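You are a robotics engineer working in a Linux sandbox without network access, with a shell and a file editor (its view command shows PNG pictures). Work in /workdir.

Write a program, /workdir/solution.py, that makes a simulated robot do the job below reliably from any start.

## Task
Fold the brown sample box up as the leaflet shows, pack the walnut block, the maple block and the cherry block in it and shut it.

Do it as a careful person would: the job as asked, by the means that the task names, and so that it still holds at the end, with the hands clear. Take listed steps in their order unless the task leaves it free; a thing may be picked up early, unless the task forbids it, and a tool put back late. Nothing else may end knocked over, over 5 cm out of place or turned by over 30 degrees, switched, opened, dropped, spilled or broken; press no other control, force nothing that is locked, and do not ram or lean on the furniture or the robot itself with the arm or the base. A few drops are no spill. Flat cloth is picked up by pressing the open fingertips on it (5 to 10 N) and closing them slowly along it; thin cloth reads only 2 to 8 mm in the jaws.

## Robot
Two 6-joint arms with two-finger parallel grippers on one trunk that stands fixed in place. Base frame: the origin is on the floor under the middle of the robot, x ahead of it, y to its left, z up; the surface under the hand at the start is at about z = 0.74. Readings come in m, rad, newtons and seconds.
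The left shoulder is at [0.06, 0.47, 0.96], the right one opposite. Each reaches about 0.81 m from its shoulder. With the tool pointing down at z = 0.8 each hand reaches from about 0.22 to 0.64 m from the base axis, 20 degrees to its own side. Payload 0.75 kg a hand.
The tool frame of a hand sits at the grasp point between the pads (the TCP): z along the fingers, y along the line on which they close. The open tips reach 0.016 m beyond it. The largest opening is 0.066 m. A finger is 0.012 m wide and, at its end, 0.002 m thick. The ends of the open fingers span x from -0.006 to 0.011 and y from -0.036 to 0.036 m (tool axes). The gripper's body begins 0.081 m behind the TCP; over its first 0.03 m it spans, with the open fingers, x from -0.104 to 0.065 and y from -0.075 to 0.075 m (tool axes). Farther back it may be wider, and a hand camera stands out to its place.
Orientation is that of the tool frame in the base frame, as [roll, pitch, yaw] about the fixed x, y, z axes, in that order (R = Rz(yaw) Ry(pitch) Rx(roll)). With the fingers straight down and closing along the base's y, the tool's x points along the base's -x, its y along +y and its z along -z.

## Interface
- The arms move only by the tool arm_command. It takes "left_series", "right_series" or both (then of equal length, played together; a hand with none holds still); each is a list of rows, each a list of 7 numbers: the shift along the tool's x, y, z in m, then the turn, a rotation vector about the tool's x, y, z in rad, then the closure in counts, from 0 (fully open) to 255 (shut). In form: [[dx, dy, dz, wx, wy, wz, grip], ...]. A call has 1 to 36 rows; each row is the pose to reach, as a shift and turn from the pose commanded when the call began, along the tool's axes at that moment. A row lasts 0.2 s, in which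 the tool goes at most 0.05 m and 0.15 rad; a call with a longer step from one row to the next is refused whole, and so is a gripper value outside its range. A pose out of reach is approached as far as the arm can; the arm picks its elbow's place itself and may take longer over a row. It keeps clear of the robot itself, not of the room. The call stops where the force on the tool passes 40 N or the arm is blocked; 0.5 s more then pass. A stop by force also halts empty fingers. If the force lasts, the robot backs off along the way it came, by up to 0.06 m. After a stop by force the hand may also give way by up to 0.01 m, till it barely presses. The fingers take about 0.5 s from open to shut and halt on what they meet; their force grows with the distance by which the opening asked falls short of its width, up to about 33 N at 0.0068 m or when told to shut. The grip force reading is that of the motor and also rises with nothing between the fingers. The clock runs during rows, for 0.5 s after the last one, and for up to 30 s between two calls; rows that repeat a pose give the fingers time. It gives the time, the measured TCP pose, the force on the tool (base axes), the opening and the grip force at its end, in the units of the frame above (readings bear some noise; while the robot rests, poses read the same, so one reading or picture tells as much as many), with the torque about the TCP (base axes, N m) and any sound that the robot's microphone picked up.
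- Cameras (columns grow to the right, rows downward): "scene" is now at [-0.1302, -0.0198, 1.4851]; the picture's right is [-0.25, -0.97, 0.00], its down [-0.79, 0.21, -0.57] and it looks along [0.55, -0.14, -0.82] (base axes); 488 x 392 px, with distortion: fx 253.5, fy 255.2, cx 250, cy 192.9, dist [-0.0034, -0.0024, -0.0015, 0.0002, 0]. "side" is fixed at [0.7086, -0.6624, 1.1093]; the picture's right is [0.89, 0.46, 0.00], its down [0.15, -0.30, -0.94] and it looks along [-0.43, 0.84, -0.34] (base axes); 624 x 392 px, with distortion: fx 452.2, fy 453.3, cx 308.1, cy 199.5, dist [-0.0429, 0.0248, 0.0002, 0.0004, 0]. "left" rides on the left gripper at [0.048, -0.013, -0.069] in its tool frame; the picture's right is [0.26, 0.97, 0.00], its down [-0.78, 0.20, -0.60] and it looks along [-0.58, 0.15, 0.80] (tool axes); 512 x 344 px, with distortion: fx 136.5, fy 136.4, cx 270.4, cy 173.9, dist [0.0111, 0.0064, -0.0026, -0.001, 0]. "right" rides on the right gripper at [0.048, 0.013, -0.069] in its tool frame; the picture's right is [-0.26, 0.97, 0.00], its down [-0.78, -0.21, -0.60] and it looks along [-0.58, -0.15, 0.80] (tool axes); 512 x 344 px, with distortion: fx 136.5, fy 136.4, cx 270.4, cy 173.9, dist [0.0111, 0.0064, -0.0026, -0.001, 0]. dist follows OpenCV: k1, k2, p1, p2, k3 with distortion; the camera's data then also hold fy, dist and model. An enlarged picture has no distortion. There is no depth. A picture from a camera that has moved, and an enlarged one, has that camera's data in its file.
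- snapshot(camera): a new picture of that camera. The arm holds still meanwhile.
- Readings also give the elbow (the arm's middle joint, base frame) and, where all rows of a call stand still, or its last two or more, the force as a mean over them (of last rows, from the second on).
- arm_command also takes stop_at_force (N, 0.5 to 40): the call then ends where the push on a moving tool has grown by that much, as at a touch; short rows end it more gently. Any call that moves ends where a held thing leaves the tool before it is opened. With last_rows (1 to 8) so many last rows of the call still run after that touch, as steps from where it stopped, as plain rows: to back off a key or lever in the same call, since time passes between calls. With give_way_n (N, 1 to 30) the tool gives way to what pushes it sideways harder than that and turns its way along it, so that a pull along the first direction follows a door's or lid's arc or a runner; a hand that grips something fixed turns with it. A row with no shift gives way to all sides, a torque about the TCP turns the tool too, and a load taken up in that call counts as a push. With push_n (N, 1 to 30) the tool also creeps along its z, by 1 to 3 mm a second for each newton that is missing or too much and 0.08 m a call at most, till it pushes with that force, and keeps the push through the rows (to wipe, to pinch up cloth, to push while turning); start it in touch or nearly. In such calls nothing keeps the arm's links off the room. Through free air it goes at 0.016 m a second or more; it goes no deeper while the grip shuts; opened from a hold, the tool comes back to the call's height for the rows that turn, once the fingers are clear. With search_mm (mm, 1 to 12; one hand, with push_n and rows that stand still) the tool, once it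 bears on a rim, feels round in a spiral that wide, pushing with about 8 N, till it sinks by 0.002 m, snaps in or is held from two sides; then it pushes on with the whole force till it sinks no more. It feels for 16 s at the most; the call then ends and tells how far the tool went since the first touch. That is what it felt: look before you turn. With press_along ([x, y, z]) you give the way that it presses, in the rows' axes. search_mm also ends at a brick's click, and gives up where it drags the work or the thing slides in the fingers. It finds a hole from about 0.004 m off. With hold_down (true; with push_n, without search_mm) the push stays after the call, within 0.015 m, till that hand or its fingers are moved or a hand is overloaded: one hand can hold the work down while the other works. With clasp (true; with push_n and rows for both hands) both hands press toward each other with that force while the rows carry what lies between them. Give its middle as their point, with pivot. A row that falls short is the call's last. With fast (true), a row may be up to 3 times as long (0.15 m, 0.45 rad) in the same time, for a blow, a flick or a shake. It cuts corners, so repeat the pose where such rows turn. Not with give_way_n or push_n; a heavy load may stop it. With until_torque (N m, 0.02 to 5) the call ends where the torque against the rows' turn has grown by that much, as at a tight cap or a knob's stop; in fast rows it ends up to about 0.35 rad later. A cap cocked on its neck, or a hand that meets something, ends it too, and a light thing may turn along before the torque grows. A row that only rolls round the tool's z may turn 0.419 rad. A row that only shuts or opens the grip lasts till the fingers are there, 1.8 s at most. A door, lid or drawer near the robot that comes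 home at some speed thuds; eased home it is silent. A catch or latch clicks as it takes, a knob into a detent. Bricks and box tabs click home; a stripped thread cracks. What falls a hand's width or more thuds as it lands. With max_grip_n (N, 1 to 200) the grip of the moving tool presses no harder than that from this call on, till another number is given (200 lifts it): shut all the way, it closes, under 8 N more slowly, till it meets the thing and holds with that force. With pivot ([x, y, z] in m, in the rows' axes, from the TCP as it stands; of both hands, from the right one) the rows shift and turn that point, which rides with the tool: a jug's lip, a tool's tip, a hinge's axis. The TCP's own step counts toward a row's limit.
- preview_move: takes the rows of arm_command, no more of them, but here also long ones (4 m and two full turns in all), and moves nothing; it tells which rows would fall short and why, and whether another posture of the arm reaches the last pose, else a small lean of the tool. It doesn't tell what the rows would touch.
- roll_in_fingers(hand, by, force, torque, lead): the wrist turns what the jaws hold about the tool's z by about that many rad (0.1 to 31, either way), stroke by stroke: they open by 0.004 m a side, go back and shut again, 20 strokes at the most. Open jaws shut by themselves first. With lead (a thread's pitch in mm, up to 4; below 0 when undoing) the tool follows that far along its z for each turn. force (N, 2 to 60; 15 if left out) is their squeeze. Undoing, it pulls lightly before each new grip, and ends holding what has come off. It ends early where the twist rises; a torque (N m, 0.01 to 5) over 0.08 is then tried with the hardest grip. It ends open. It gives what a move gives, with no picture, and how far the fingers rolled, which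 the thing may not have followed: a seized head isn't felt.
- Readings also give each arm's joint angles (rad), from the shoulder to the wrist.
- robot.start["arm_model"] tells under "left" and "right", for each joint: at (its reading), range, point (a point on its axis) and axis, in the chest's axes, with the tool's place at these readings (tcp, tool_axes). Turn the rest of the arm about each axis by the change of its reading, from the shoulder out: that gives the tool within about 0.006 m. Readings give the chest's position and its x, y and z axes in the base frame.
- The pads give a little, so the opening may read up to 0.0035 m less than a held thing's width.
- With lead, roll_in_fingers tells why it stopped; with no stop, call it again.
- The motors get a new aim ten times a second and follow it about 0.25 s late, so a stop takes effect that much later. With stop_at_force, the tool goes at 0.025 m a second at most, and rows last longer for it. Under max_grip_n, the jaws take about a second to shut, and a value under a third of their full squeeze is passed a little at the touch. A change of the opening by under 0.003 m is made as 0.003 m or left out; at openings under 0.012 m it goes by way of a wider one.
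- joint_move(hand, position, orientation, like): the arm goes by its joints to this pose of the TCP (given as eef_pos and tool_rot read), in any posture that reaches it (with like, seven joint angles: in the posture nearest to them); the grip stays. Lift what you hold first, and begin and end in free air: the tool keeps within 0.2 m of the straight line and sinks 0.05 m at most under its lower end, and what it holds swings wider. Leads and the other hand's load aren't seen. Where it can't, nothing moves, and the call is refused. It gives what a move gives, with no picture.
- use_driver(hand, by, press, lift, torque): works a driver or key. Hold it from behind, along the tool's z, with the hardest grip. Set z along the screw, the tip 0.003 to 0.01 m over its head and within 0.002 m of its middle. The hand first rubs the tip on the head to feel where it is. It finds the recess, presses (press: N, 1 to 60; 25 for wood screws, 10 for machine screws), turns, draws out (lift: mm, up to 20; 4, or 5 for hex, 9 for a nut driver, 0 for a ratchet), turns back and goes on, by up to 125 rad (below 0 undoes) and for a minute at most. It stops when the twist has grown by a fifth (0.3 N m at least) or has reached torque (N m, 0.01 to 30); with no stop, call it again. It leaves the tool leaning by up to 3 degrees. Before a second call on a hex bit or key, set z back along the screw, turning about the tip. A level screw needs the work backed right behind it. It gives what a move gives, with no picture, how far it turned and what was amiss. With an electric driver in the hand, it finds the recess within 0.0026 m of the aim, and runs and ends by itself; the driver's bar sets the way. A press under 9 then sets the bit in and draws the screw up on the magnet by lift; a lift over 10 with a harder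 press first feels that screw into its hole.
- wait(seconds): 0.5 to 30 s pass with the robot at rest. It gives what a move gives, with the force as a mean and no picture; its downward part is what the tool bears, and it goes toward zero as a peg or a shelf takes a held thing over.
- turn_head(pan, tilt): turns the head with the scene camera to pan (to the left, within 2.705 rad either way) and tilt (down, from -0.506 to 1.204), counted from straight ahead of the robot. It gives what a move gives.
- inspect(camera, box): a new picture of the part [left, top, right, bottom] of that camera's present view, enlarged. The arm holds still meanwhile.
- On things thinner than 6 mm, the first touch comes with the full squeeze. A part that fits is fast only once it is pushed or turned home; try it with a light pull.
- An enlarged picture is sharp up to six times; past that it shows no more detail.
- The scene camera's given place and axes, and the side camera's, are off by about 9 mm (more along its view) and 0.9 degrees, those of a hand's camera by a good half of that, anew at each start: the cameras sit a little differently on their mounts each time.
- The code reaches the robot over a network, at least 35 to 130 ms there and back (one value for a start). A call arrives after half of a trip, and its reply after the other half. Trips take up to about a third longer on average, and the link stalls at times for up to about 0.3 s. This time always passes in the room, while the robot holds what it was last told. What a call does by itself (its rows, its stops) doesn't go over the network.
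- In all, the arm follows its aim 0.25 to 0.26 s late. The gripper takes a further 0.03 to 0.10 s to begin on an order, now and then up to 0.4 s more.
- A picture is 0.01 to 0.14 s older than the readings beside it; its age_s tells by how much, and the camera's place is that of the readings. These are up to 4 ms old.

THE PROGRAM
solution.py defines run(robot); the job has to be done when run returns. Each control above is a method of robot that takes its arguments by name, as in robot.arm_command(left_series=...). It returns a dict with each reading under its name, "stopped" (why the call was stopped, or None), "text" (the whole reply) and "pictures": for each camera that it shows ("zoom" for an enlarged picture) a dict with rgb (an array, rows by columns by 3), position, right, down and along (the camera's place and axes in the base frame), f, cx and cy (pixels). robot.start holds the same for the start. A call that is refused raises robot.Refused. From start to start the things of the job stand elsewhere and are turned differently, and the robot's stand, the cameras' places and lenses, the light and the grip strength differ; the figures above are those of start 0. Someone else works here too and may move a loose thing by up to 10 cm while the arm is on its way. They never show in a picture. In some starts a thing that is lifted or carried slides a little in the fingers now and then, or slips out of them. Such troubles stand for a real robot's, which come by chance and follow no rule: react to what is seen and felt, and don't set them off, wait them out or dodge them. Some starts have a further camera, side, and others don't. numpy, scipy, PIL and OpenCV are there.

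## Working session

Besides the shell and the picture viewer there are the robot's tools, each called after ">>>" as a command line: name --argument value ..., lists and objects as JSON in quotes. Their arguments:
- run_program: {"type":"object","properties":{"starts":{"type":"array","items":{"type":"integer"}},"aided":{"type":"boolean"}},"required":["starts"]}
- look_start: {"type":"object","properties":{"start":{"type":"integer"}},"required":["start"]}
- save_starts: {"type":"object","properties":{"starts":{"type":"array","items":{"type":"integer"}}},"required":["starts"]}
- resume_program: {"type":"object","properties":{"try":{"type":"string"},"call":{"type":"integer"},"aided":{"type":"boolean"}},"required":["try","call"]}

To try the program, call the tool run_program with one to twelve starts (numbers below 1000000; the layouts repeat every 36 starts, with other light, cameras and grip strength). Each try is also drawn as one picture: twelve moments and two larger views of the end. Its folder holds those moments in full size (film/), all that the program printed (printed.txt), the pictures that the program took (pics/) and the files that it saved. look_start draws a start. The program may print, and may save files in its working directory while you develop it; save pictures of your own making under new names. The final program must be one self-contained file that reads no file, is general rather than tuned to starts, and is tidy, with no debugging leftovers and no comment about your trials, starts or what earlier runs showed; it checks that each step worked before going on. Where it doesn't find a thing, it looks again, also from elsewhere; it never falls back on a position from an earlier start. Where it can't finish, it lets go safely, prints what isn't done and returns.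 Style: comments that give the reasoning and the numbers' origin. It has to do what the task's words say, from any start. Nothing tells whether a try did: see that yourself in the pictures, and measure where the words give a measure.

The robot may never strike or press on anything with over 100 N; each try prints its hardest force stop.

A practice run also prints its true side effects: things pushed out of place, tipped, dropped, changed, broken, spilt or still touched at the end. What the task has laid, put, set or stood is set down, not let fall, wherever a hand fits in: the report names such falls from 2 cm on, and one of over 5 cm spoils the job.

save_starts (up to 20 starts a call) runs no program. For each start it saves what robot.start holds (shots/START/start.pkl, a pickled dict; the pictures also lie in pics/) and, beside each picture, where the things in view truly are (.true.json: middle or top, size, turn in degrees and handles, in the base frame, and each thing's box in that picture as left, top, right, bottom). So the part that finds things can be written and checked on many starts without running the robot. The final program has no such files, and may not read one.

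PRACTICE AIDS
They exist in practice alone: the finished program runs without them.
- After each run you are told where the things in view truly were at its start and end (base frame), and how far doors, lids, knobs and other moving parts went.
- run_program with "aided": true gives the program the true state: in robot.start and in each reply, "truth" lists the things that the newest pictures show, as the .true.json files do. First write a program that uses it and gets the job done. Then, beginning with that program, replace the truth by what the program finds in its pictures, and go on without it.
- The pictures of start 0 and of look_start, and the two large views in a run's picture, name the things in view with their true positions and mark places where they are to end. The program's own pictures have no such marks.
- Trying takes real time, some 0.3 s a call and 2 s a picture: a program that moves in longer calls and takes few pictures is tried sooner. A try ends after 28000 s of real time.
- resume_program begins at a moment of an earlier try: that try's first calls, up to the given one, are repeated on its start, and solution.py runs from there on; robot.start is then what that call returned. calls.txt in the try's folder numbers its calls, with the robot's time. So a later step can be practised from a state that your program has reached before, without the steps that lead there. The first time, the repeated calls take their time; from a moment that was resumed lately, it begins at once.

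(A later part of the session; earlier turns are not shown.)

```bash
cd /workdir && cat src/c_vision.py
```

```text
# ---------------------------------------------------------------- pictures

# One half of the blank's rim and one tab's slot, in mm as in cut(); None leaves out slits too thin to show.
OUTLINE = [(0, -176.1), (27.5, -176.1), (29.5, -179), (60.5, -179), (62.5, -176.1), (76, -176.1), (78.6, -127.1),
           (82.5, -127.1), None,
           (84.2, -127.1), (84.2, -136.7), (114.8, -136.7), (124.7, -116.9), (124.7, -78.6), (126.6, -78.6),
           (126.6, 78.6), (124.7, 78.6), (124.7, 110.3), (114.8, 130.6), (84.2, 130.6), None,
           (77.8, 133.3), (84.2, 134.4), (92.3, 139.8), (102.2, 151.5), (114.4, 172.4), (114.4, 258.4),
           (77.8, 272.4), (77.8, 279.6), (72.7, 280), (61.2, 316), (0, 316), None,
           (26.9, -77), (26.9, -72.4), (63.3, -72.4), (63.3, -77), (26.9, -77)]


def outline_samples():
    """Points every 4 mm along the rim, and their outward normals."""
    points, normals = [], []
    for a, b in zip(OUTLINE[:-1], OUTLINE[1:]):
        if a is None or b is None or np.hypot(*np.subtract(b, a)) < 6:
            continue
        length, t = np.hypot(*np.subtract(b, a)), unit(np.subtract(b, a))
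        count = max(1, int((length - 3) / 4))
        for s, side in itertools.product((np.arange(count) + 0.5) / count, (1, -1)):
            p = a + t * (1.5 + s * (length - 3))
            points.append([side * p[0] * MM, p[1] * MM, CARD / 2])
            normals.append([side * t[1], -t[0], 0])
    return np.array(points), np.array(normals)


RIM, RIM_OUT = outline_samples()


def sample(image, uv):
    maps = np.asarray(uv, np.float32).reshape(len(uv), -1, 2)
    values = cv2.remap(image, maps[..., 0], maps[..., 1], cv2.INTER_LINEAR, borderMode=cv2.BORDER_REPLICATE)
    return values.reshape(uv.shape[:-1] + image.shape[2:])


class View:
    """A picture and the camera that took it."""

    def __init__(self, picture, card=None):
        self.rgb, self.card = picture["rgb"].astype(np.float32), card
        self.height, self.width = self.rgb.shape[:2]
        self.f = np.array([picture["f"], picture.get("fy", picture["f"])])
        self.centre = np.array([picture["cx"], picture["cy"]])
        self.dist = picture.get("dist")
        u, _, v = np.linalg.svd(np.column_stack([picture["right"], picture["down"], picture["along"]]))
        self.told = self.pose = pose(picture["position"], u @ v)
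        self.free = np.ones(self.rgb.shape[:2], np.float32)
        self.warm = cv2.GaussianBlur(self.rgb[..., 0] - self.rgb[..., 2], (0, 0), 0.7)

    def lens(self, points):
        """Pixels of points given in the camera's frame."""
        xy = points[..., :2] / np.maximum(points[..., 2:], 1e-3)
        if self.dist is not None:
            k1, k2, p1, p2, k3 = self.dist
            x, y = np.moveaxis(np.clip(xy, -4, 4), -1, 0)
            r2 = x * x + y * y
            k = 1 + r2 * (k1 + r2 * (k2 + r2 * k3))
            xy = np.stack([x * k + 2 * p1 * x * y + p2 * (r2 + 2 * x * x),
                           y * k + p1 * (r2 + 2 * y * y) + 2 * p2 * x * y], -1)
        return self.centre + self.f * xy

    def pixels(self, points):
        return self.lens(apply(inverse(self.pose), points))

    def meet(self, uv, plane):
        """Where the rays through these pixels meet a frame's xy plane, leaving out the lens's slight distortion."""
        eye = inverse(plane) @ self.pose
        rays = np.insert((uv - self.centre) / self.f, 2, 1, -1) @ eye[:3, :3].T
        return apply(plane, eye[:3, 3] - rays * eye[2, 3] / rays[..., 2:])

    def inside(self, uv, margin=3):
        return ((uv > margin) & (uv < [self.width - 1 - margin, self.height - 1 - margin])).all(-1)

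    def hide(self, corners, margin):
        """Mark the pixels behind a convex thing as of no use."""
        local = apply(inverse(self.pose), corners)
        i, j = np.triu_indices(len(local), 1)
        dense = np.concatenate([local[i] + s * (local[j] - local[i]) for s in np.linspace(0, 1, 7)])
        dense = dense[dense[:, 2] > 0.004]
        if len(dense) > 2:
            hull = cv2.convexHull(np.clip(self.lens(dense), -3000, 3000).astype(np.int32))
            cv2.fillConvexPoly(self.free, hull, 0)
            cv2.polylines(self.free, [hull], True, 0, 2 * margin + 1)


def fit_blank(view, X, reaches=(16, 10, 6, 4, 3, 2, 2)):
    """Refine the flat blank's pose X in a camera's frame from the steps from card to table.
    Returns the pose, its information matrix, and the number and share of the rim's points that fit."""
    along = np.cross(RIM_OUT, [0, 0, 1.0])
    for reach in reaches:
        uv = view.lens(apply(X, RIM))
        t = unit(view.lens(apply(X, RIM + 1e-4 * along)) - uv)
        n = np.column_stack([t[:, 1], -t[:, 0]])
        n *= np.sign(((view.lens(apply(X, RIM + 1e-4 * RIM_OUT)) - uv) * n).sum(1))[:, None]
        steps = np.arange(-reach - 1, reach + 1.01, 0.5)
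        line = uv[:, None] + n[:, None] * steps[:, None]
        warm = sample(view.warm, line)
        drop = (warm[:, :-2] - warm[:, 2:]) * (sample(view.free, line)[:, 1:-1] > 0.99)
        i, k = np.arange(len(uv)), np.clip(drop.argmax(1), 1, drop.shape[1] - 2)
        a, b, c = drop[i, k - 1], drop[i, k], drop[i, k + 1]
        edge = uv + n * (steps[k + 1] + 0.25 * np.clip((a - c) / np.minimum(a - 2 * b + c, -1e-6), -2, 2))[:, None]
        seen = (apply(X, RIM)[:, 2] > 0.02) & view.inside(uv) & (sample(view.free, uv[:, None])[:, 0] > 0.99)
        used = seen & (b > 3)
        if used.sum() < 20:
            return X, np.zeros((6, 6)), 0, 0
        for _ in range(4):
            local = apply(X, RIM)
            miss = ((edge - view.lens(local)) * n).sum(1)
            slope = np.column_stack([((view.lens(local + d) - view.lens(local)) * n).sum(1) / 1e-5
                                     for d in 1e-5 * np.eye(3)])
            J = np.hstack([slope, np.cross(local, slope)])
            weight = used / (1 + (miss / max(0.4, reach / 4)) ** 2)
            information = J.T @ (J * weight[:, None])
            damping = np.diag([1e4] * 3 + [1e2] * 3) * (reach / 4) ** 2 * (10 if reach > 5 else 1)
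            X = twist(np.linalg.solve(information + damping, J.T @ (weight * miss))) @ X
    good = (used & (np.abs(miss) < 1)).sum()
    return X, information, good, good / seen.sum()


def search_blank(view, X):
    """As fit_blank, from a guess that may be some degrees off: first try turns of the camera."""
    best = []
    for a, b in itertools.product(np.radians(np.arange(-10, 10.1, 1.25)), repeat=2):
        Y = pose(R=rot([a, b, 0])) @ X
        local = apply(Y, RIM)
        uv = view.lens(local)
        n = unit(view.lens(apply(Y, RIM + 1e-4 * RIM_OUT)) - uv)
        pair = np.stack([uv - 4 * n, uv + 4 * n], 1)
        seen = (local[:, 2] > 0.02) & view.inside(uv) & (sample(view.free, pair).min(1) > 0.99)
        best.append((np.clip(-np.diff(sample(view.warm, pair))[:, 0], -20, 20) @ seen, a, b))
    fits = [fit_blank(view, pose(R=rot([a, b, 0])) @ X) for _, a, b in sorted(best)[-3:] + [(0, 0, 0)]]
    return max(fits, key=lambda fit: fit[2] * fit[3])


def table_map(view, xs, ys):
    """The picture redrawn on the table's plane: colours and points, with x down the rows."""
    x, y = np.meshgrid(xs, ys, indexing="ij")
    points = np.stack([x, y, np.full_like(x, TABLE)], -1)
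    return sample(view.rgb, view.pixels(points)), points


def overhead(view, middle, half, step):
    """What a camera in the same place would see if it looked straight down: a pixel is `step` wide on the table."""
    xs, ys = (m + np.arange(-h, h, step) for m, h in zip(middle, half))
    rgb, points = table_map(view, xs, ys)
    eye, uv = view.pose[:3, 3], view.pixels(points)
    top = View({"rgb": rgb, "f": (eye[2] - TABLE) / step, "cx": (eye[1] - ys[0]) / step, "cy": (eye[0] - xs[0]) / step,
                "position": eye, "right": [0, 1, 0], "down": [1, 0, 0], "along": [0, 0, -1]}, view.card)
    top.free, top.step = np.float32(view.inside(uv) & (sample(view.free, uv) > 0.99)), step
    return top


def find_table_edge(view):
    """The y at which the table ends on the right: the first step in colour that runs all along x."""
    ys = np.arange(-0.28, -0.55, -0.005)
    colours = np.log(table_map(view, np.arange(0.28, 0.56, 0.005), ys)[0] + 5)
    # The bare top's grain makes steps of up to 0.06, its edge one of over 0.25.
    steps = np.median(np.abs(colours[:, 3:] - colours[:, :-3]).max(-1), 0)
    return ys[np.argmax(np.r_[steps > 0.12, True]) + 2]


def find_leaflet(view):
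    """Points round the leaflet, the largest white thing. It faces the robot and leans back by 30 degrees."""
    colours, points = table_map(view, np.arange(0.5, 0.8, 0.003), np.arange(-0.6, 0.7, 0.003))
    white = colours.min(-1)
    _, labels, stats, _ = cv2.connectedComponentsWithStats(np.uint8(white > 0.72 * np.percentile(white, 95)))
    sheet = points[labels == 1 + stats[1:, cv2.CC_STAT_AREA].argmax()]
    foot = pose([sheet[:, 0].min(), 0, TABLE], rot_y(np.radians(-60)))
    # Only its lowest third has the table behind it, and not the pale wall.
    low = view.meet(view.pixels(sheet[ConvexHull(sheet[:, :2]).vertices]), foot)
    return np.vstack([low, low + 0.21 * foot[:3, 0]])


def whitener(information, turn):
    """The matrix that scales a pose's error to unit spread. No pose is trusted to under 0.4 mm and this turn."""
    floor = np.diag([0.0004 ** 2] * 3 + [turn ** 2] * 3)
    return np.linalg.cholesky(np.linalg.inv(0.4 * np.linalg.inv(information + np.eye(6)) + floor)).T


def calibrate(arms, shots, blank):
    """Fit joint offsets, base shift and camera mount of both arms, and the blank's place,
    to shots of (arm, joints, camera in the tip frame as told, blank in the camera, information)."""
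    # The spreads follow the robot's stated errors: some mm, and 2 to 6 degrees at the hand.
    per_arm = np.r_[0.012, 0.012, 0.015, [0.04] * 3, [0.006] * 3, [0.005] * 3, [0.008] * 3]
    spread = np.r_[per_arm, per_arm, 0.03, 0.03, 0.1]
    roots = [whitener(shot[4], 0.0015) for shot in shots]

    def take(x):
        x = x * spread
        for arm, part in zip(arms, (x[:15], x[15:30])):
            arm.offsets, arm.shift, arm.mount = part[:6], part[6:9], twist(part[9:])
        return on_table(*(blank + x[30:]))

    def misses(x):
        B = take(x)
        return np.concatenate([x] + [root @ untwist(X @ inverse(B) @ arm.tip(q) @ camera @ arm.mount)
                                     for root, (arm, q, camera, X, _) in zip(roots, shots)])

    fit = least_squares(misses, np.zeros(33), method="lm")
    return take(fit.x), np.sqrt((fit.fun[33:].reshape(-1, 6) ** 2).mean(1))


def head_error(view, blank):
    """The motion that takes the head's camera from its given place to where it sees the blank as the hands do."""
    X, information, count, _ = search_blank(view, inverse(view.told) @ blank)
    root = whitener(information, 0.0004)
    # The camera's stated errors are about 9 mm, more along its view, and 0.9 degrees.
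    spread = np.array([0.007, 0.007, 0.012, 0.012, 0.012, 0.012])
    fit = least_squares(lambda x: np.r_[x, root @ untwist(X @ inverse(blank) @ view.told @ twist(x * spread))],
                        np.zeros(6), method="lm")
    return view.told @ twist(fit.x * spread) @ inverse(view.told) if count > 40 else None


# Hand poses that look at the blank from many postures: x, y, z, lean's heading, lean, jaws' turn.
CALIBRATION = [(0.32, 0.22, 0.88, 90, 10, 60), (0.38, 0.10, 0.85, 170, 30, 0), (0.36, 0.0, 0.85, 115, 30, 30),
               (0.33, 0.10, 0.86, 120, 15, -40), (0.30, 0.18, 0.86, -30, 15, -70), (0.40, 0.12, 0.85, 60, 30, -70),
               (0.34, 0.02, 0.84, 120, 25, -130), (0.33, 0.16, 0.86, 70, 45, -90)]


def blur(image, sigma):
    return cv2.GaussianBlur(image, (0, 0), sigma)


def ramp(image, low, high):
    return np.clip((image - low) / (high - low), 0, 1).astype(np.float32)


def paint(view, shapes):
    """Paint convex shapes, given as (corners, channel values), over each other. Drawn twice as fine, for soft edges."""
    image = np.zeros((2 * view.height, 2 * view.width, 2), np.uint8)
    uv = np.int32(np.round(32 * view.pixels(np.vstack([corners for corners, _ in shapes])) + 8))
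    for part, (_, values) in zip(np.split(uv, np.cumsum([len(corners) for corners, _ in shapes])), shapes):
        cv2.fillConvexPoly(image, cv2.convexHull(part), values, shift=4)
    return cv2.resize(image, (view.width, view.height), interpolation=cv2.INTER_AREA).astype(np.float32) / 255


class Match:
    """Fits a model to a picture. `shapes(x)` paints it; `seen` and `weight` have the painting's two channels."""

    def __init__(self, view, shapes, seen, weight):
        self.view, self.shapes, self.seen, self.weight = view, shapes, blur(seen, 1.2), weight

    def miss(self, x):
        return (self.weight * (blur(paint(self.view, self.shapes(x)), 1.2) - self.seen)).ravel()

    def cost(self, x):
        miss = self.miss(x)
        return miss @ miss

    def shows(self, x, share):
        """Whether a fifth of the model is in view, and this share of that looks as it should."""
        painted = paint(self.view, self.shapes(x))[..., 0]
        visible = painted * self.weight[..., 0]
        return visible.sum() > 0.2 * painted.sum() and (visible * self.seen[..., 0]).sum() > share * visible.sum()

    def scan(self, x, k, values):
        """Try these values for one of the parameters."""
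        return min((np.r_[x[:k], value, x[k + 1:]] for value in np.r_[x[k], values]), key=self.cost)

    def refine(self, start, steps, spreads):
        """Gauss-Newton with slopes by differences; the spreads hold back what the picture does not show."""
        free = spreads > 0
        moves, hold, x = np.diag(steps)[free], 10 * (steps[free] / spreads[free]) ** 2, np.zeros(free.sum())
        for _ in range(4):
            J = np.array([self.miss(start + x @ moves + d / 2) - self.miss(start + x @ moves - d / 2) for d in moves])
            rows, first = np.flatnonzero(np.abs(J).max(0) > 0.01), x
            J = J[:, rows]
            for _ in range(4):
                slope = J @ self.miss(start + x @ moves)[rows] + hold * x
                x = x - np.linalg.solve(J @ J.T + np.diag(hold + 0.3), slope)
            if np.abs(x - first).max() < 0.7:
                break
        return start + x @ moves

    def search(self, x, turns, reach):
        """Try all places within reach, at these turns; x begins with the model's x, y and yaw."""
        small, best = functools.partial(cv2.resize, dsize=None, fx=1 / 3, fy=1 / 3, interpolation=cv2.INTER_AREA), []
        step = 3 * self.view.step
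        border = int(reach / step)
        gain = np.pad(small((self.weight ** 2 * (2 * self.seen - 1))[..., 0]), border)
        for yaw in x[2] + turns:
            y = np.r_[x[:2], yaw, x[3:]]
            gains = cv2.matchTemplate(gain, small(paint(self.view, self.shapes(y))[..., 0]), cv2.TM_CCORR)
            y[:2] += step * (np.array(np.unravel_index(gains.argmax(), gains.shape)) - border)
            best.append((gains.max(), len(best), y))
        return max(best)[2]


def warmth(view):
    """Log of red over blue, less that of the table. Card has 0.5, white 0.12."""
    rgb = blur(view.rgb, 0.6) + 2
    ratio = np.log(rgb[..., 0] / rgb[..., 2])
    # Till the card's tone is known the hands are aside, and the table fills most of the picture.
    return ratio - (np.percentile(ratio[view.free > 0], 25) if view.card is None else view.card[:2].sum() - 0.5)


def match_box(view, box, edges):
    """The box shows by its outline against the table and, card on card, by the dashes of its corrugated edges."""
    warm, bright = warmth(view), np.log(view.rgb.mean(-1) + 2)
    dashes = ramp(blur(np.abs(bright - blur(bright, 1.5)), 1.0), 0.03, 0.09)
    inner = cv2.erode(np.float32(blur(warm, 2) > 0.3), np.ones((5, 5))) * edges
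    eye = view.pose[:3, 3]

    def shapes(x):
        frames, result = box.of(x).frames(), []
        # Seen from above, the higher panels cover the lower ones.
        for name in sorted(PANELS, key=lambda name: frames[name][2] @ MIDDLE[name]):
            slab = apply(frames[name], SLABS[name])
            result.append((slab.reshape(-1, 3), (255, 0)))
            toward = (eye - frames[name][:3, 3]) @ frames[name][:3, :2]
            result += [(slab[:, [k - 1, k]].reshape(-1, 3), (255, 255))
                       for k, out in CUT_EDGES[name] if out @ toward > 0]
        return result

    return Match(view, shapes, np.dstack([ramp(warm, 0.1, 0.42), dashes]), np.dstack([view.free, view.free * inner]))


def fit_folds(match, x, loose):
    """Refine the box's numbers. Loose panels may stand at any angle, others hardly move, and unbent ones lie flat."""
    steps = np.r_[0.002, 0.002, 0.012, [1.0 if name in ("back wall", "lid") else 4.0 for name in CREASES]]
    spreads = np.r_[0.02, 0.02, 0.1, [30.0 if name in loose else 1.5 * (angle != 0)
                                      for name, angle in zip(CREASES, x[3:])]]
    for name in loose[:0:-1] + loose:
        x = match.scan(x, 3 + CREASES.index(name), np.arange(-70 if name.endswith(" ear") else 0, 125, 5.0))
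    return match.refine(x, steps, spreads)


def fit_box(match, box, loose=(), turns=np.arange(-36, 37, 3), reach=0.12):
    """The box within `reach` and these turns (degrees) of where it was, or None if it is not there."""
    # Panels that hang on each other are hard to find one by one, so they are also tried all folded and all sprung back.
    bent = loose[:1] + tuple(name for name in loose if not name.endswith(" ear"))
    starts = [box] + [Box(box.place, box.angles | dict.fromkeys(bent, angle))
                      for angle in (90, set_after(90))[:len(loose)]]
    elsewhere = [box.of(match.search(start.numbers(), np.radians(turns), reach)) for start in starts]
    starts += [start for start in elsewhere if start.away_from(box) > 0.01]
    x = min((fit_folds(match, start.numbers(), loose) for start in starts), key=match.cost)
    return box.of(x) if match.shows(x, 0.85) else None


# Mean tones in the head's and the hands' pictures, less those of the card, and the spread of the first.
TONES = {"walnut": (0.1, -0.06, -0.7, 0.04), "maple": (-0.055, -0.065, 0.25, 0.035),
         "cherry": (0.48, -0.075, -0.4, 0.09), "label": (-0.13, -0.21, 0.35, 0.035),
         "table": (-0.2, -0.32, -0.12, 0.035), "card": (0, 0, -0.1, 0.035), "shade": (0.01, -0.01, -0.75, 0.035)}


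def tones(view):
    """Logs of red over green, of green over blue, and of the brightness."""
    logs = np.log(blur(view.rgb, 0.8) + 3)
    return np.dstack([-np.diff(logs), logs.mean(-1)])


def card_tone(view, blank):
    points = view.pixels(apply(blank, RIM - 0.01 * RIM_OUT))[:, None]
    return np.median(sample(tones(view), points)[view.inside(points) & (sample(view.free, points) > 0.99)], 0)


def wood(view, name):
    """How likely each pixel is to show this block."""
    tone = tones(view) - view.card
    odds = np.dstack([np.exp(-0.5 * (((tone - mean) / (spread, 0.04, 0.3)) ** 2).sum(-1))
                      for *mean, spread in TONES.values()])
    odds = np.float32(odds / (odds.sum(-1, keepdims=True) + 1e-3)) * view.free[..., None]
    # Where two colours meet, they mix into thin lines of a third. A label belongs to the wood around it.
    disc, k = cv2.getStructuringElement(cv2.MORPH_ELLIPSE, (7, 7)), BLOCKS.index(name)
    near = blur(cv2.morphologyEx(odds[..., :3], cv2.MORPH_OPEN, disc), 12)
    likely = odds[..., k] + odds[..., 3] * near[..., k] / (near.sum(-1) + 0.005)
    return cv2.morphologyEx(cv2.morphologyEx(likely, cv2.MORPH_CLOSE, disc), cv2.MORPH_OPEN, disc)


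def match_block(view, likely, place, sides):
    """`place(x)` gives the block for the parameters x; `sides` is the chance that no neighbour hides its sides."""
    def shapes(x):
        corners = place(x).corners()
        return [(corners, (255 * sides, 0)), (corners[1::2], (255, 0))]

    return Match(view, shapes, np.dstack([likely, 0 * likely]), np.dstack([view.free, 0 * likely]))


def spot_block(view, name):
    """A first guess from a view of the whole table: the x and y that show most of the block's colour."""
    likely = blur(wood(view, name), 0.02 / view.step)
    row, column = np.unravel_index(likely.argmax(), likely.shape)
    return view.meet(np.array([column, row]), pose([0, 0, TABLE + LYING[2]]))[:2]


def fit_block(view, name, guesses):
    """A block within 6 cm of the guesses, which differ in the face it lies on; None if there is none."""
    middle = view.meet(view.pixels(guesses[0].place[:3, 3]), pose([0, 0, TABLE]))
    view = overhead(view, middle, (0.12, 0.12), 0.001)
    likely, fits = wood(view, name), []
    for guess in guesses:
        match = match_block(view, likely, guess.at, 0.55)
        x = match.search(np.r_[guess.place[:2, 3], 0], np.radians(np.arange(-90, 90, 7.5)), 0.06)
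        x = match.refine(x, np.array([0.002, 0.002, 0.04]), np.array([0.05, 0.05, 1]))
        if match.shows(x, 0.6):
            # The first guess is by far the likeliest.
            fits.append((match.cost(x) * (1 if guess is guesses[0] else 1.3), len(fits), guess.at(x)))
    return min(fits)[2] if fits else None


def fit_held(view, name, block):
    """A block in the fingers, which may have slid and tilted between them, or None if it does not show."""
    def place(x):
        return Block(block.place @ pose([x[0], 0, x[1]], rot_y(x[2])), block.size)

    match = match_block(view, wood(view, name), place, 1)
    slid = match.scan(np.zeros(3), 0, np.arange(-0.045, 0.046, 0.003))
    starts = [slid, match.scan(slid, 2, np.arange(-0.6, 0.61, 0.06))]
    x = min((match.refine(x, np.array([0.002, 0.002, 0.04]), np.array([0.02, 0.005, 0.1])) for x in starts),
             key=match.cost)
    return place(x) if match.shows(x, 0.6) else None
```

```bash
cd /workdir && sed -n 1,480p src/d_job.py
```

```text
# ---------------------------------------------------------------- the job

# Here both arms reach all creases, and a hand at the near ones clears the robot's deck. The first y
# puts the whole blank midway between the arms, the second serves the work on the box's tray.
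WORK_X, BLANK_Y, TRAY_Y = 0.39, -0.108, -0.04
# With a straighter elbow than this (rad), the joints' friction reads as 30 N and sets off force stops.
BENT = 0.73
# N m that a crease 150 mm long takes while it gives way.
CREASE_TORQUE = 0.24
# mm from the front crease to the inner wall's edge, and m that the jaws read on the finished front wall at most.
FRONT, DOUBLE_WALL = DEPTH["front wall"] + DEPTH["wall top"] + DEPTH["inner wall"], 0.0105
# The jaws' opening on the way down to a block: 10 mm to spare on each side.
GRIP = 0.056
# The blocks lie across the box, from the back to the front. Each is lowered at the first y (mm), a finger's room from
# the one before, and slid to the second. All of it has to lie behind the third, clear of the next block or the flap.
SLOTS = [(44, 44, 16), (-4, 9, -17), (-37, -34, -62)]
# Panels that may change their angles while the first one is worked on.
LOOSE = {"far side": ("far side", "far front ear", "far back ear"),
         "near side": ("near side", "near front ear", "near back ear"),
         "back wall": ("back wall", "lid")}


class Hands:
    """What the two hands do, whatever they work on."""

    def __init__(self, robot):
        self.robot, self.body = robot, Body(robot)
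        self.left, self.right = self.arms = self.body.arms
        self.box = None

    def other(self, arm):
        return self.right if arm is self.left else self.left

    def move(self, paths, **options):
        self.body.move(paths, **options)

    def safe_height(self, arm):
        """Over this height a hand clears the box; the right one never has to pass over the open lid."""
        if not self.box:
            return 0.9
        skip = LID if arm is self.right and 10 < self.box.angles["back wall"] and self.box.angles["lid"] < 30 else ()
        return max(self.box.corners(name)[:, 2].max() for name in PANELS if name not in skip) + 0.045

    def rise(self, *arms):
        """Take the hands straight up till they are over everything, or as far as they reach."""
        paths = {}
        for arm in arms:
            tip = arm.tip(arm.planned)
            way = max(self.safe_height(arm) - tip[2, 3], 0.006)
            while way > 0.006 and arm.joints_for(moved(tip, way * UP)) is None:
                way -= 0.005
            # The push is let off first, or the rising fingers would drag the box along.
            paths[arm] = [Point(moved(tip, 0.002 * UP), step=0.0011), Point(moved(tip, way * UP), step=0.015)]
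        self.move(paths, max_grip_n=200)

    def travel(self, goals, opening=None):
        """Bring hands that are in free air over their goals."""
        for arm in goals:
            if arm.unsure:
                self.body.fix_aim(arm, moved(arm.tip(), 0.02 * UP))
        self.move({arm: [Point(moved(tip, UP * max(self.safe_height(arm) - tip[2, 3], 0)), opening,
                               step=0.04, by_joints=True)]
                   for arm, tip in goals.items()}, learn=True)

    def retire(self, *arms):
        """Put hands aside, where they hide nothing from the head's camera."""
        self.travel({arm: rest(arm) for arm in arms})

    def back_off(self):
        """Let go and draw both hands out along their fingers, whatever they were at."""
        for arm in self.arms:
            tip = arm.tip()
            if tip[2, 3] < self.safe_height(arm) + 0.03:
                with contextlib.suppress(Setback):
                    self.move({arm: [Point(tip, min(arm.width + 0.012, OPEN), dwell=3)]}, max_grip_n=200)
                    # A panel may be wedged between the fingers, so they go on opening as they draw out.
                    self.move({arm: [Point(tip @ pose([0, 0, -0.012]), OPEN, step=0.003),
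                                     Point(tip @ pose([0, 0, -0.035]), step=0.008)]})
                with contextlib.suppress(Setback):
                    self.rise(arm)

    def attempt(self, action):
        """Run an action and end with the hands aside; False if it met a setback."""
        try:
            action()
            self.retire(*self.arms)
            return True
        except Setback as setback:
            print("setback:", setback)
            self.back_off()
            self.retire(*self.arms)
            return False

    @staticmethod
    def in_reach(arm, options):
        """Those paths (lists of tip poses) that the arm follows with ease, the one that rolls the wrist least first."""
        rated = []
        for tips in options:
            postures = [arm.joints_for(moved(tip, height * UP)) for tip in tips for height in (0, 0.07)]
            if all(q is not None and q[2] > BENT and q[4] > 0.3
                   and np.minimum(q - JOINT_LOW, JOINT_HIGH - q).min() > 0.06 for q in postures):
                rated.append((np.abs(np.array(postures)[:, 5]).max(), len(rated), tips))
        return [tips for *_, tips in sorted(rated)]

    def set_down(self, goals, force):
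        """Set shut fingertips down at their goals and leave them pressing."""
        self.move({arm: [Point(moved(tip, 0.006 * UP), step=0.015), Point(tip, push=-force * UP, step=0.003)]
                   for arm, tip in goals.items()})


class Watcher(Hands):
    """Keeps track of the box and the blocks, mainly with the head's camera."""

    def __init__(self, robot):
        super().__init__(robot)
        self.blocks, self.carried, self.leaflet, self.table_edge = {}, None, None, None
        self.head, self.head_error, self.card = None, np.eye(4), {}

    def zoom(self, point, half):
        """An enlarged picture from the head that spans `half` to either side of a point."""
        size = np.array([self.head.width, self.head.height]) - 1
        share = np.clip(2 * half * self.head.f[0] / np.linalg.norm(point - self.head.pose[:3, 3]) / size[0], 1 / 6, 1)
        corner = np.clip(self.head.pixels(np.array(point)) - share * size / 2, 0, (1 - share) * size)
        part = np.r_[corner, corner + share * size].round().astype(int)
        reply = self.robot.inspect(camera="scene", box=part.tolist())
        view = View(reply["pictures"]["zoom"], self.card.get("scene"))
        view.pose = self.head_error @ view.told
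        for hull in [DECK, self.leaflet] + self.left.hulls() + self.right.hulls():
            view.hide(hull, 4)
        return view

    def hand_view(self, arm):
        view = View(self.robot.snapshot(camera=arm.name)["pictures"][arm.name], self.card.get(arm.name))
        view.in_hand = inverse(arm.chain(arm.q)[0] @ TIP) @ view.told
        view.pose = arm.tip() @ view.in_hand @ arm.mount
        for hull in [DECK, self.leaflet] + arm.hulls()[:2]:
            view.hide(hull, 6)
        return view

    def surveys(self):
        """Views of the whole table: from the head, and then from each hand for what is hidden from there."""
        yield self.zoom([0.46, 0, TABLE], 0.6)
        for arm in self.arms:
            self.travel({arm: pose([0.38, -0.17 * arm.sign, 1.0], lean(180, 15, 0))}, OPEN)
            view = self.hand_view(arm)
            self.retire(arm)
            yield view

    def glance(self, *loose):
        """Update the box from a close picture; False if it is not within 12 cm of where it was."""
        for _ in range(3):
            before = self.box
            view = self.zoom(before.at(0, 65), 0.29)
            for block in self.blocks.values():
                view.hide(block.corners(), 4)
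            # Once the lid is bent over, its print would pass for cut edges.
            edges = "lid" not in loose and before.angles["lid"] < 30
            top = overhead(view, before.at(40, 65), (0.22, 0.28), 0.0015)
            found = fit_box(match_box(top, before, edges), before, loose)
            if not found:
                return False
            self.box = found
            if found.away_from(before) < 0.03:
                break
        return True

    def look(self, *loose):
        """Find the box, wherever it is, while the hands are free. The loose panels may stand at any angle."""
        if self.box:
            self.box.base = "floor"
            if self.glance(*loose):
                return
        guess = Box(on_table(WORK_X, 0, 0), self.box.angles if self.box else ())
        for view in self.surveys():
            match = match_box(overhead(view, (0.42, 0.07), (0.27, 0.48), 0.002), guess, False)
            found = fit_box(match, guess, loose, np.arange(-180, 180, 5), 0.3)
            if found:
                self.box = found
                self.glance(*loose)
                return
        raise Trouble("the box cannot be found")

    def look_down(self, name):
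        """To the head, a far panel has the same outline at two angles that lie equally far from facing it.
        A hand's view from straight above tells which of them it is."""
        arm, crease = self.left if name in LID else self.right, self.box.crease(name)
        eye = apply(inverse(crease), self.head.pose[:3, 3])
        twin = 2 * np.degrees(np.arctan2(DEPTH[name] * MM - eye[0], eye[2])) - self.box.angles[name]
        self.travel({arm: pose([WORK_X + 0.1, -0.12 * arm.sign, 0.86], lean(-90 * arm.sign, 15, -90 * arm.sign))}, OPEN)
        match = match_box(overhead(self.hand_view(arm), crease[:2, 3], (0.07, 0.09), 0.0015), self.box, False)
        self.box = self.box.of(match.scan(self.box.numbers(), 3 + CREASES.index(name), [max(twin, 0)]))
        self.retire(arm)

    def check_box(self):
        """The pictures place the box to 3 mm and the fingers have 10 mm to spare, so 8 mm count as a move."""
        before = self.box
        if not self.glance() or self.box.away_from(before) > 0.008:
            raise Setback("the box is no longer where it was")

    def approach(self, goals, opening):
        """Travel to the box. Unless a hand holds it, someone may have moved it meanwhile."""
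        self.travel(goals, opening)
        if all(arm in goals or arm.tip()[2, 3] > TABLE + 0.07 for arm in self.arms):
            self.check_box()

    def press(self, goals, force):
        self.approach(goals, 0.0)
        self.set_down(goals, force)

    def find_blocks(self):
        """Find the blocks that show; one may be missing for lying under another."""
        card, blocks = self.box.surface(), {}
        for count, view in enumerate(self.surveys()):
            table = overhead(view, (0.47, (self.table_edge + 0.55) / 2), (0.27, (0.55 - self.table_edge) / 2), 0.002)
            for name in [name for name in BLOCKS if name not in blocks]:
                spot = spot_block(table, name)
                on_card = gap(card[card[:, 2] < TABLE + 2 * CARD, :2], [spot]) < 0.008
                guess = Block(on_table(*spot, 0, LYING[2] / 2 + CARD * on_card))
                close = view if count else self.zoom(guess.place[:3, 3], 0.16)
                if self.box.angles["near side"] > 30:
                    close.hide(self.box.corners("near side"), 2)
                found = fit_block(close, name, [guess])
                if found:
                    blocks[name] = found
            if len(blocks) == len(BLOCKS):
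                break
        # A block that slipped over another lies flat on it or leans on it; a grip 14 mm higher suits both.
        top = blocks.get(self.carried)
        if top and any(name not in blocks or name != self.carried and top.covers(blocks[name]) for name in BLOCKS):
            blocks[self.carried] = Block(moved(top.place, 0.014 * UP))
        self.blocks = blocks

    def block_shift(self, name, arm):
        """How a block's place differs from what was thought, as the hand over it sees it."""
        block = self.blocks[name]
        seen = fit_block(self.hand_view(arm), name, [block, block.on_edge()])
        if seen:
            by = wrap(yaw_of(seen.place) - yaw_of(block.place), np.pi)
            if np.linalg.norm((seen.place - block.place)[:2, 3]) < 0.02 and abs(by) < 0.25:
                numbers = np.r_[seen.place[:2, 3], yaw_of(block.place) + by]
                self.blocks[name] = seen.at(numbers)
                return block.at(numbers).place @ inverse(block.place)
        raise Setback(f"the {name} block is no longer where it was")

    def shoot_blank(self):
        """Calibrate the arms on pictures of the blank; returns its place, or None if the pictures do not agree."""
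        shots, blank, card = [], self.box.place, {arm: [] for arm in self.arms}
        for arm in self.arms:
            for x, y, z, toward, by, jaws in CALIBRATION:
                tip = pose([x, -arm.sign * y, z], lean(-arm.sign * toward, by, -arm.sign * jaws))
                self.move({arm: [Point(tip, step=0.035, by_joints=True)]}, learn=True)
                view = self.hand_view(arm)
                X, information, count, share = search_blank(view, inverse(view.pose) @ blank)
                if count > 40 and share > 0.7:
                    shots.append((arm, arm.q.copy(), view.in_hand, X, information))
                    card[arm].append(card_tone(view, view.pose @ X))
                    blank, misses = calibrate(self.arms, shots, self.box.numbers()[:3])
            self.retire(arm)
        if min(map(len, card.values())) < 4 or misses.max() > 3:
            return None
        self.card.update({arm.name: np.median(tone, 0) for arm, tone in card.items()})
        return blank

    def begin(self):
        """Hands and cameras are some degrees off their readings; the blank, whose shape is known, calibrates them."""
        self.robot.turn_head(pan=0.0, tilt=1.0)
        for arm in self.arms:
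            self.body.fix_aim(arm, rest(arm))
        self.head = View(self.robot.snapshot(camera="scene")["pictures"]["scene"])
        self.leaflet = find_leaflet(self.head)
        for _ in range(3):
            self.look()
            before, blank = self.box, self.shoot_blank()
            self.look()
            if blank is None or self.box.away_from(before) > 0.003:
                continue
            view = self.zoom(self.box.at(0, 65), 0.3)
            error = head_error(view, blank)
            if error is not None:
                view.pose, self.head.pose = error @ view.told, error @ self.head.told
                self.box, self.head_error, self.card["scene"] = Box(blank), error, card_tone(view, blank)
                self.leaflet, self.table_edge = find_leaflet(self.head), find_table_edge(self.head)
                return
        raise Trouble("the arms could not be calibrated")


class Carrier(Watcher):
    """Handling of the blocks."""

    def other_blocks(self, name, over=TABLE):
        """Points that cover the other blocks whose middles lie over this height."""
        return np.vstack([np.empty((0, 2))] + [block.footprint() for other, block in self.blocks.items()
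                                               if other != name and block.place[2, 3] > over])

    def arc(self, arm, start, end, load):
        """Tip poses along the joints' own way between two poses, or none if that is out of reach. The load, given by
        its corners in the tip frame, passes 12 mm over blocks and walls, but no higher, in case it slips."""
        ends = [arm.joints_for(tip) for tip in (start, end)]
        if any(q is None for q in ends):
            return []
        tips = [arm.tip(q) for q in np.linspace(*ends, int(apart(start, end)[0] / 0.025) + 5)]
        card = self.box.surface()
        tree, arc = cKDTree(card[:, :2]), []
        for tip in tips:
            corners = apply(tip, load)
            below = card[sum(tree.query_ball_point(corners[:, :2], 0.06), []), 2]
            arc.append(moved(tip, UP * (below.max(initial=TABLE + CARD + LYING[2]) + 0.012 - corners[:, 2].min())))
        return arc if all(arm.joints_for(tip) is not None for tip in arc) else []

    def clear_way(self, arm, start, end, block):
        """Whether hand and block stay off the deck, the leaflet and the box on the way between two poses."""
        hand, load = np.vstack(hand_hulls(OPEN)), apply(inverse(start), block.corners())
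        arc = self.arc(arm, start, end, load)
        corners = np.vstack([apply(start, hand)] + [apply(tip, np.vstack([hand, load])) for tip in arc + [end]])
        (foot, low, _), high = self.leaflet.min(0), self.leaflet[:, 1].max()
        beside = (corners[:, 1] < low - 0.04) | (corners[:, 1] > high + 0.04)
        before = corners[:, 0] < foot - 0.015 + 0.4 * (corners[:, 2] - TABLE)
        on_deck = (corners[:, ::2] < DECK.max(0)[::2] + 0.02).all(1)
        card = np.vstack([apply(inverse(tip), self.box.surface()) for tip in (start, end)])
        on_box = [((card > part.min(0) - 0.008) & (card < part.max(0) + 0.008)).all(1).any()
                  for part in hand_hulls(OPEN)[2:]]
        return bool(arc) and (beside | before).all() and not on_deck.any() and not any(on_box)

    def grips(self, arm, block, goal):
        """Tip poses for holding a block across its width where it lies and at a goal, or None."""
        for by in range(0, 31, 5):
            # The lower corner of the fingertips stays 7 mm over the block's underside.
            height = 0.007 + 0.006 * np.sin(np.radians(by)) - block.size[2] / 2
            holds = [pose([0, 0, height], lean(0, way * by, jaws)) for way in (1, -1) for jaws in (0, 180)]
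            options = [[block.place @ hold, goal @ pose(R=rot_z(end)) @ hold] for hold in holds for end in (0, np.pi)]
            for tips in self.in_reach(arm, options):
                if self.clear_way(arm, *tips, block):
                    return tips
        return None

    def hemmed_in(self, name):
        """Whether another block or a wall leaves no room for an open finger beside this one."""
        place, card = self.blocks[name].place, self.box.surface()
        others = np.vstack([self.other_blocks(name, place[2, 3] - 0.01), card[card[:, 2] > TABLE + 0.01, :2]])
        return gap(others, outline(place, (0.01, GRIP / 2))) < 0.009

    def work_area(self):
        """Points that cover all places where the box will lie."""
        return np.vstack([footprint(blend(self.box.place, on_table(WORK_X, BLANK_Y, 0), s))
                          for s in (0, 0.33, 0.67, 1)])

    def parking(self, name):
        """Free spots right of the work area. From there the blocks get into the box without passing over its lid."""
        area, others, spots = self.work_area(), self.other_blocks(name), []
        for x in (0.40, 0.53, 0.66, 0.27, 0.57):
            for y in np.arange(-0.3, max(self.table_edge + 0.04, -0.435), -0.01):
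                spot = Block(on_table(x, y, 0, LYING[2] / 2))
                ground = np.vstack([spot.footprint(), outline(spot.place, (0.02, 0.032))])
                if gap(area, spot.footprint()) > 0.036 and gap(others, ground) > 0.024:
                    spots.append(spot.place)
                    break
        return spots

    def relay(self, name):
        """Free spots in the middle, where the right hand can take over from the left; those on the bare table first."""
        card, others, parking = footprint(self.box.place), self.other_blocks(name), self.parking(name)
        bare, covered = [], []
        for x, y, yaw in itertools.product(np.arange(0.38, 0.53, 0.02), (0, -0.03, 0.03, -0.06), (0, np.pi / 2)):
            spot = Block(on_table(x, y, yaw, LYING[2] / 2))
            area = spot.footprint()
            if gap(others, area) > 0.035 and area[:, 0].max() < self.leaflet[:, 0].min() - 0.03:
                if gap(card, area) > 0.012:
                    bare.append(spot.place)
                else:
                    covered.append(moved(spot.place, CARD * UP))
        return (spot for spot in bare + covered if any(self.grips(self.right, Block(spot), end) for end in parking))

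    def slide_block(self, arm, start, end):
        """Slide a block under the fingertips, whose rubber grips it better than the surface under it does."""
        # Wood slides on card and table with a friction of about 0.4.
        self.set_down({arm: start}, 8)
        self.move({arm: [Point(end, push=-8 * UP + 3 * unit((end - start)[:3, 3]), step=0.005)]})
        self.rise(arm)

    def pull(self, name):
        """Draw a block that cannot be gripped toward the nearer arm and into the open, with a fingertip on its top."""
        block, card = self.blocks[name], self.box.surface()
        arm = min(self.arms, key=lambda a: np.linalg.norm(a.shoulder - block.place[:3, 3]))
        toward = np.degrees(np.arctan2(*(arm.shoulder - block.place[:3, 3])[1::-1]))
        others = np.vstack([card[:, :2], self.other_blocks(name)])
        ways = [0.05 * heading(toward + turn) for turn in (0, -25, 25, -50, 50, -90, 90)]
        way = max(ways, key=lambda w: min(gap(others, block.footprint() + w[:2]), 0.02))
        # A finger near the leading edge would tip the block up, so it bears behind the middle.
        top = block.place[:3, 3] + UP * (block.size[2] / 2 + 0.002) - 0.36 * block.size[1] * unit(way)
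        for by in range(20, 56, 5):
            for tips in self.in_reach(arm, [[pose(p, lean(toward, by, toward + 180)) for p in (top, top + way)]]):
                self.travel({arm: tips[0]}, 0.0)
                shift = self.block_shift(name, arm)
                return self.slide_block(arm, shift @ tips[0], shift @ tips[1])
        raise Trouble(f"the {name} block is out of reach")

    def check_grip(self, name, arm):
        """The pads give, so the jaws read about 1 mm less than the block's width."""
        if abs(arm.width + 0.001 - self.blocks[name].size[1]) > 0.005:
            raise Setback(f"the {name} block is not in the fingers")

    def in_fingers(self, name, arm, planned):
        """A held block's corners in the tip frame, and how far it is off its planned pose along its length."""
        self.check_grip(name, arm)
        block = Block(arm.tip() @ planned, self.blocks[name].size)
        seen = fit_held(self.hand_view(arm), name, block) or block
        distance, angle = apart(seen.place, block.place)
        if distance > 0.025 or angle > 0.26:
            raise Setback(f"the {name} block sits askew in the fingers")
        return apply(inverse(arm.tip()), seen.corners()), (inverse(block.place) @ seen.place)[0, 3]

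    def swing(self, arm, arc):
        if not arc:
            raise Setback("the block cannot be carried to its place")
        self.move({arm: [Point(arc[0], step=0.012)] + [Point(tip, step=0.03, by_joints=True) for tip in arc[1:]]})

    def put(self, name, arm, tip, slide=0):
        """Set a block down, after sliding it just over the surface."""
        self.check_grip(name, arm)
        self.move({arm: [Point(moved(tip, 0.006 * UP), step=0.012), Point(moved(tip, 0.002 * UP + slide), step=0.003),
                         Point(moved(tip, -0.001 * UP + slide), step=0.003, dwell=1)]})
        self.move({arm: [Point(arm.tip(arm.planned), self.blocks[name].size[1] + 0.005, dwell=2)]})
        self.rise(arm)

    def carry(self, name, arm, start, end, slide=0):
        """Move a block between two tip poses; after a setback it is put back where it was."""
        self.travel({arm: moved(start, 0.07 * UP)}, GRIP)
        start = self.block_shift(name, arm) @ start
        planned, load = inverse(start) @ self.blocks[name].place, apply(inverse(start), self.blocks[name].corners())
        self.move({arm: [Point(moved(start, 0.02 * UP), step=0.015), Point(start, step=0.006)]})
        self.move({arm: [Point(start, 0.0, dwell=4)]}, max_grip_n=25)
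        self.carried = name
        try:
            # The grip is looked at once more before the block is raised over a wall.
            for last_leg in (False, True):
                load, off = self.in_fingers(name, arm, planned)
                goal = moved(end, -off * (end @ planned)[:3, 0])
                arc = self.arc(arm, arm.tip(arm.planned), goal, load)
                low = list(itertools.takewhile(lambda tip: tip[2, 3] < arc[0][2, 3] + 0.02, arc))
                self.swing(arm, arc if last_leg else low)
            if self.in_box(end):
                self.check_box()
            self.put(name, arm, goal, slide)
        except Setback:
            with contextlib.suppress(Setback):
                self.check_grip(name, arm)
                if np.linalg.norm((arm.tip() - start)[:2, 3]) > 0.01:
                    self.swing(arm, self.arc(arm, arm.tip(arm.planned), start, load))
                self.put(name, arm, start)
            raise
        self.blocks[name], self.carried = Block(end @ planned, self.blocks[name].size), None

    def clear_block(self, todo):
        """One move toward clearing the work area: the right hand parks, the left one relays, or a block is drawn in."""
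        free = [name for name in todo if not self.hemmed_in(name)]
        for arm, spots in ((self.right, self.parking), (self.left, self.relay)):
            for name in sorted(free, key=lambda n: np.linalg.norm(self.blocks[n].place[:3, 3] - arm.shoulder)):
                for spot in spots(name):
                    tips = self.grips(arm, self.blocks[name], spot)
                    if tips:
                        return self.carry(name, arm, *tips)
        self.pull(min(todo, key=lambda name: self.blocks[name].place[0, 3]))

    def clear_table(self):
        """The blank has to be pulled out to where the blocks lie, so they are put aside first."""
        for _ in range(20):
            self.look()
            self.find_blocks()
            area = self.work_area()
            todo = [name for name, block in self.blocks.items()
                    if block.place[1, 3] > -0.27 or gap(area, block.footprint()) < 0.02]
            if not todo:
                return self.need_all_blocks()
            self.attempt(lambda: self.clear_block(todo))
        raise Trouble("the blocks could not be put aside")

    def need_all_blocks(self):
        for name in BLOCKS:
```

>>> resume_program --try "063_start29" --call 128 --aided true

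```text
start 29: the program ran to its end; ended at 375 s after 112 calls; force stops 0; side effects: none; picture: runs/066_start29/film.png
truly, at the start (base frame, m): brown sample box middle [0.273, -0.015, 0.741], turned -28.0 degrees; walnut block middle [0.546, 0.227, 0.749], turned 72.0 degrees; brown sample box inside top [0.273, -0.014, 0.743], turned -28.0 degrees; maple block middle [0.514, 0.024, 0.749], turned 77.0 degrees; cherry block middle [0.495, -0.169, 0.749], turned 160.0 degrees; brown sample box right front ear middle [0.314, -0.158, 0.741], turned to -0.0 degrees (shut 90.0, open 0.0); brown sample box right side middle [0.364, -0.064, 0.741], turned to 0.0 degrees (shut 90.0, open 0.0); brown sample box back wall middle [0.322, 0.077, 0.741], turned to -0.0 degrees (shut 90.0, open 0.0); brown sample box lid middle [0.368, 0.164, 0.741], turned to 0.0 degrees (shut 90.0, open 0.0); brown sample box front wall middle [0.223, -0.107, 0.741], turned to -0.0 degrees (shut 90.0, open 0.0); brown sample box right back ear middle [0.413, 0.027, 0.741], turned to 0.0 degrees (shut 90.0, open 0.0); brown sample box wall top middle [0.211, -0.13, 0.741], turned to -0.0 degrees (shut 90.0, open 0.0); brown sample box left back ear middle [0.23, 0.125, 0.741], turned to 0.0 degrees (shut 90.0, open 0.0); brown sample box inner wall middle [0.199, -0.153, 0.741], turned to 0.0 degrees (shut 90.0, open 0.0); brown sample box left lid wing middle [0.287, 0.211, 0.741], turned to 0.0 degrees (shut 90.0, open 0.0); brown sample box right lid wing middle [0.453, 0.122, 0.741], turned to 0.0 degrees (shut 90.0, open 0.0)
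truly, at the end (base frame, m): brown sample box middle [0.462, -0.095, 0.742], turned 3.0 degrees; walnut block middle [0.536, -0.333, 0.749], turned -180.0 degrees; brown sample box inside top [0.462, -0.093, 0.743], turned 3.0 degrees; maple block middle [0.403, -0.416, 0.749], turned -179.0 degrees; cherry block middle [0.405, -0.334, 0.749], turned -179.0 degrees; brown sample box left front ear middle [0.364, -0.207, 0.742], turned to 0.0 degrees (shut 90.0, open 0.0); brown sample box inner wall middle [0.471, -0.25, 0.742], turned to 0.0 degrees (shut 90.0, open 0.0); brown sample box wall top middle [0.469, -0.225, 0.742], turned to -0.0 degrees (shut 90.0, open 0.0); brown sample box front wall middle [0.468, -0.199, 0.742], turned to 0.0 degrees (shut 90.0, open 0.0); brown sample box lid flap middle [0.445, 0.202, 0.742], turned to 0.0 degrees (shut 90.0, open 0.0); brown sample box left side middle [0.358, -0.101, 0.742], turned to 0.0 degrees (shut 90.0, open 0.0); brown sample box left lid wing middle [0.356, 0.106, 0.742], turned to 0.1 degrees (shut 90.0, open 0.0); brown sample box right front ear middle [0.572, -0.195, 0.742], turned to 0.0 degrees (shut 90.0, open 0.0); brown sample box lid middle [0.45, 0.108, 0.741], turned to -0.0 degrees (shut 90.0, open 0.0)
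truly, parts that move: brown sample box right front ear turns from 90 (shut) to 0 (open) degrees: -0 at the start, -0 to -0 on the way, 0 at the end; brown sample box right side turns from 90 (shut) to 0 (open) degrees: 0 at the start, 0 to 0.1 on the way, 0.1 at the end; brown sample box back wall turns from 90 (shut) to 0 (open) degrees: -0 at the start, -0 to -0 on the way, -0 at the end; brown sample box lid turns from 90 (shut) to 0 (open) degrees: 0 at the start, 0 to 0 on the way, -0 at the end; brown sample box front wall turns from 90 (shut) to 0 (open) degrees: -0 at the start, -0 to -0 on the way, 0 at the end; brown sample box right back ear turns from 90 (shut) to 0 (open) degrees: 0 at the start, 0 to 0 on the way, 0 at the end; brown sample box wall top turns from 90 (shut) to 0 (open) degrees: -0 at the start, -0 to -0 on the way, -0 at the end; brown sample box left back ear turns from 90 (shut) to 0 (open) degrees: 0 at the start, 0 to 0 on the way, 0 at the end
real s 205 calls 112
```

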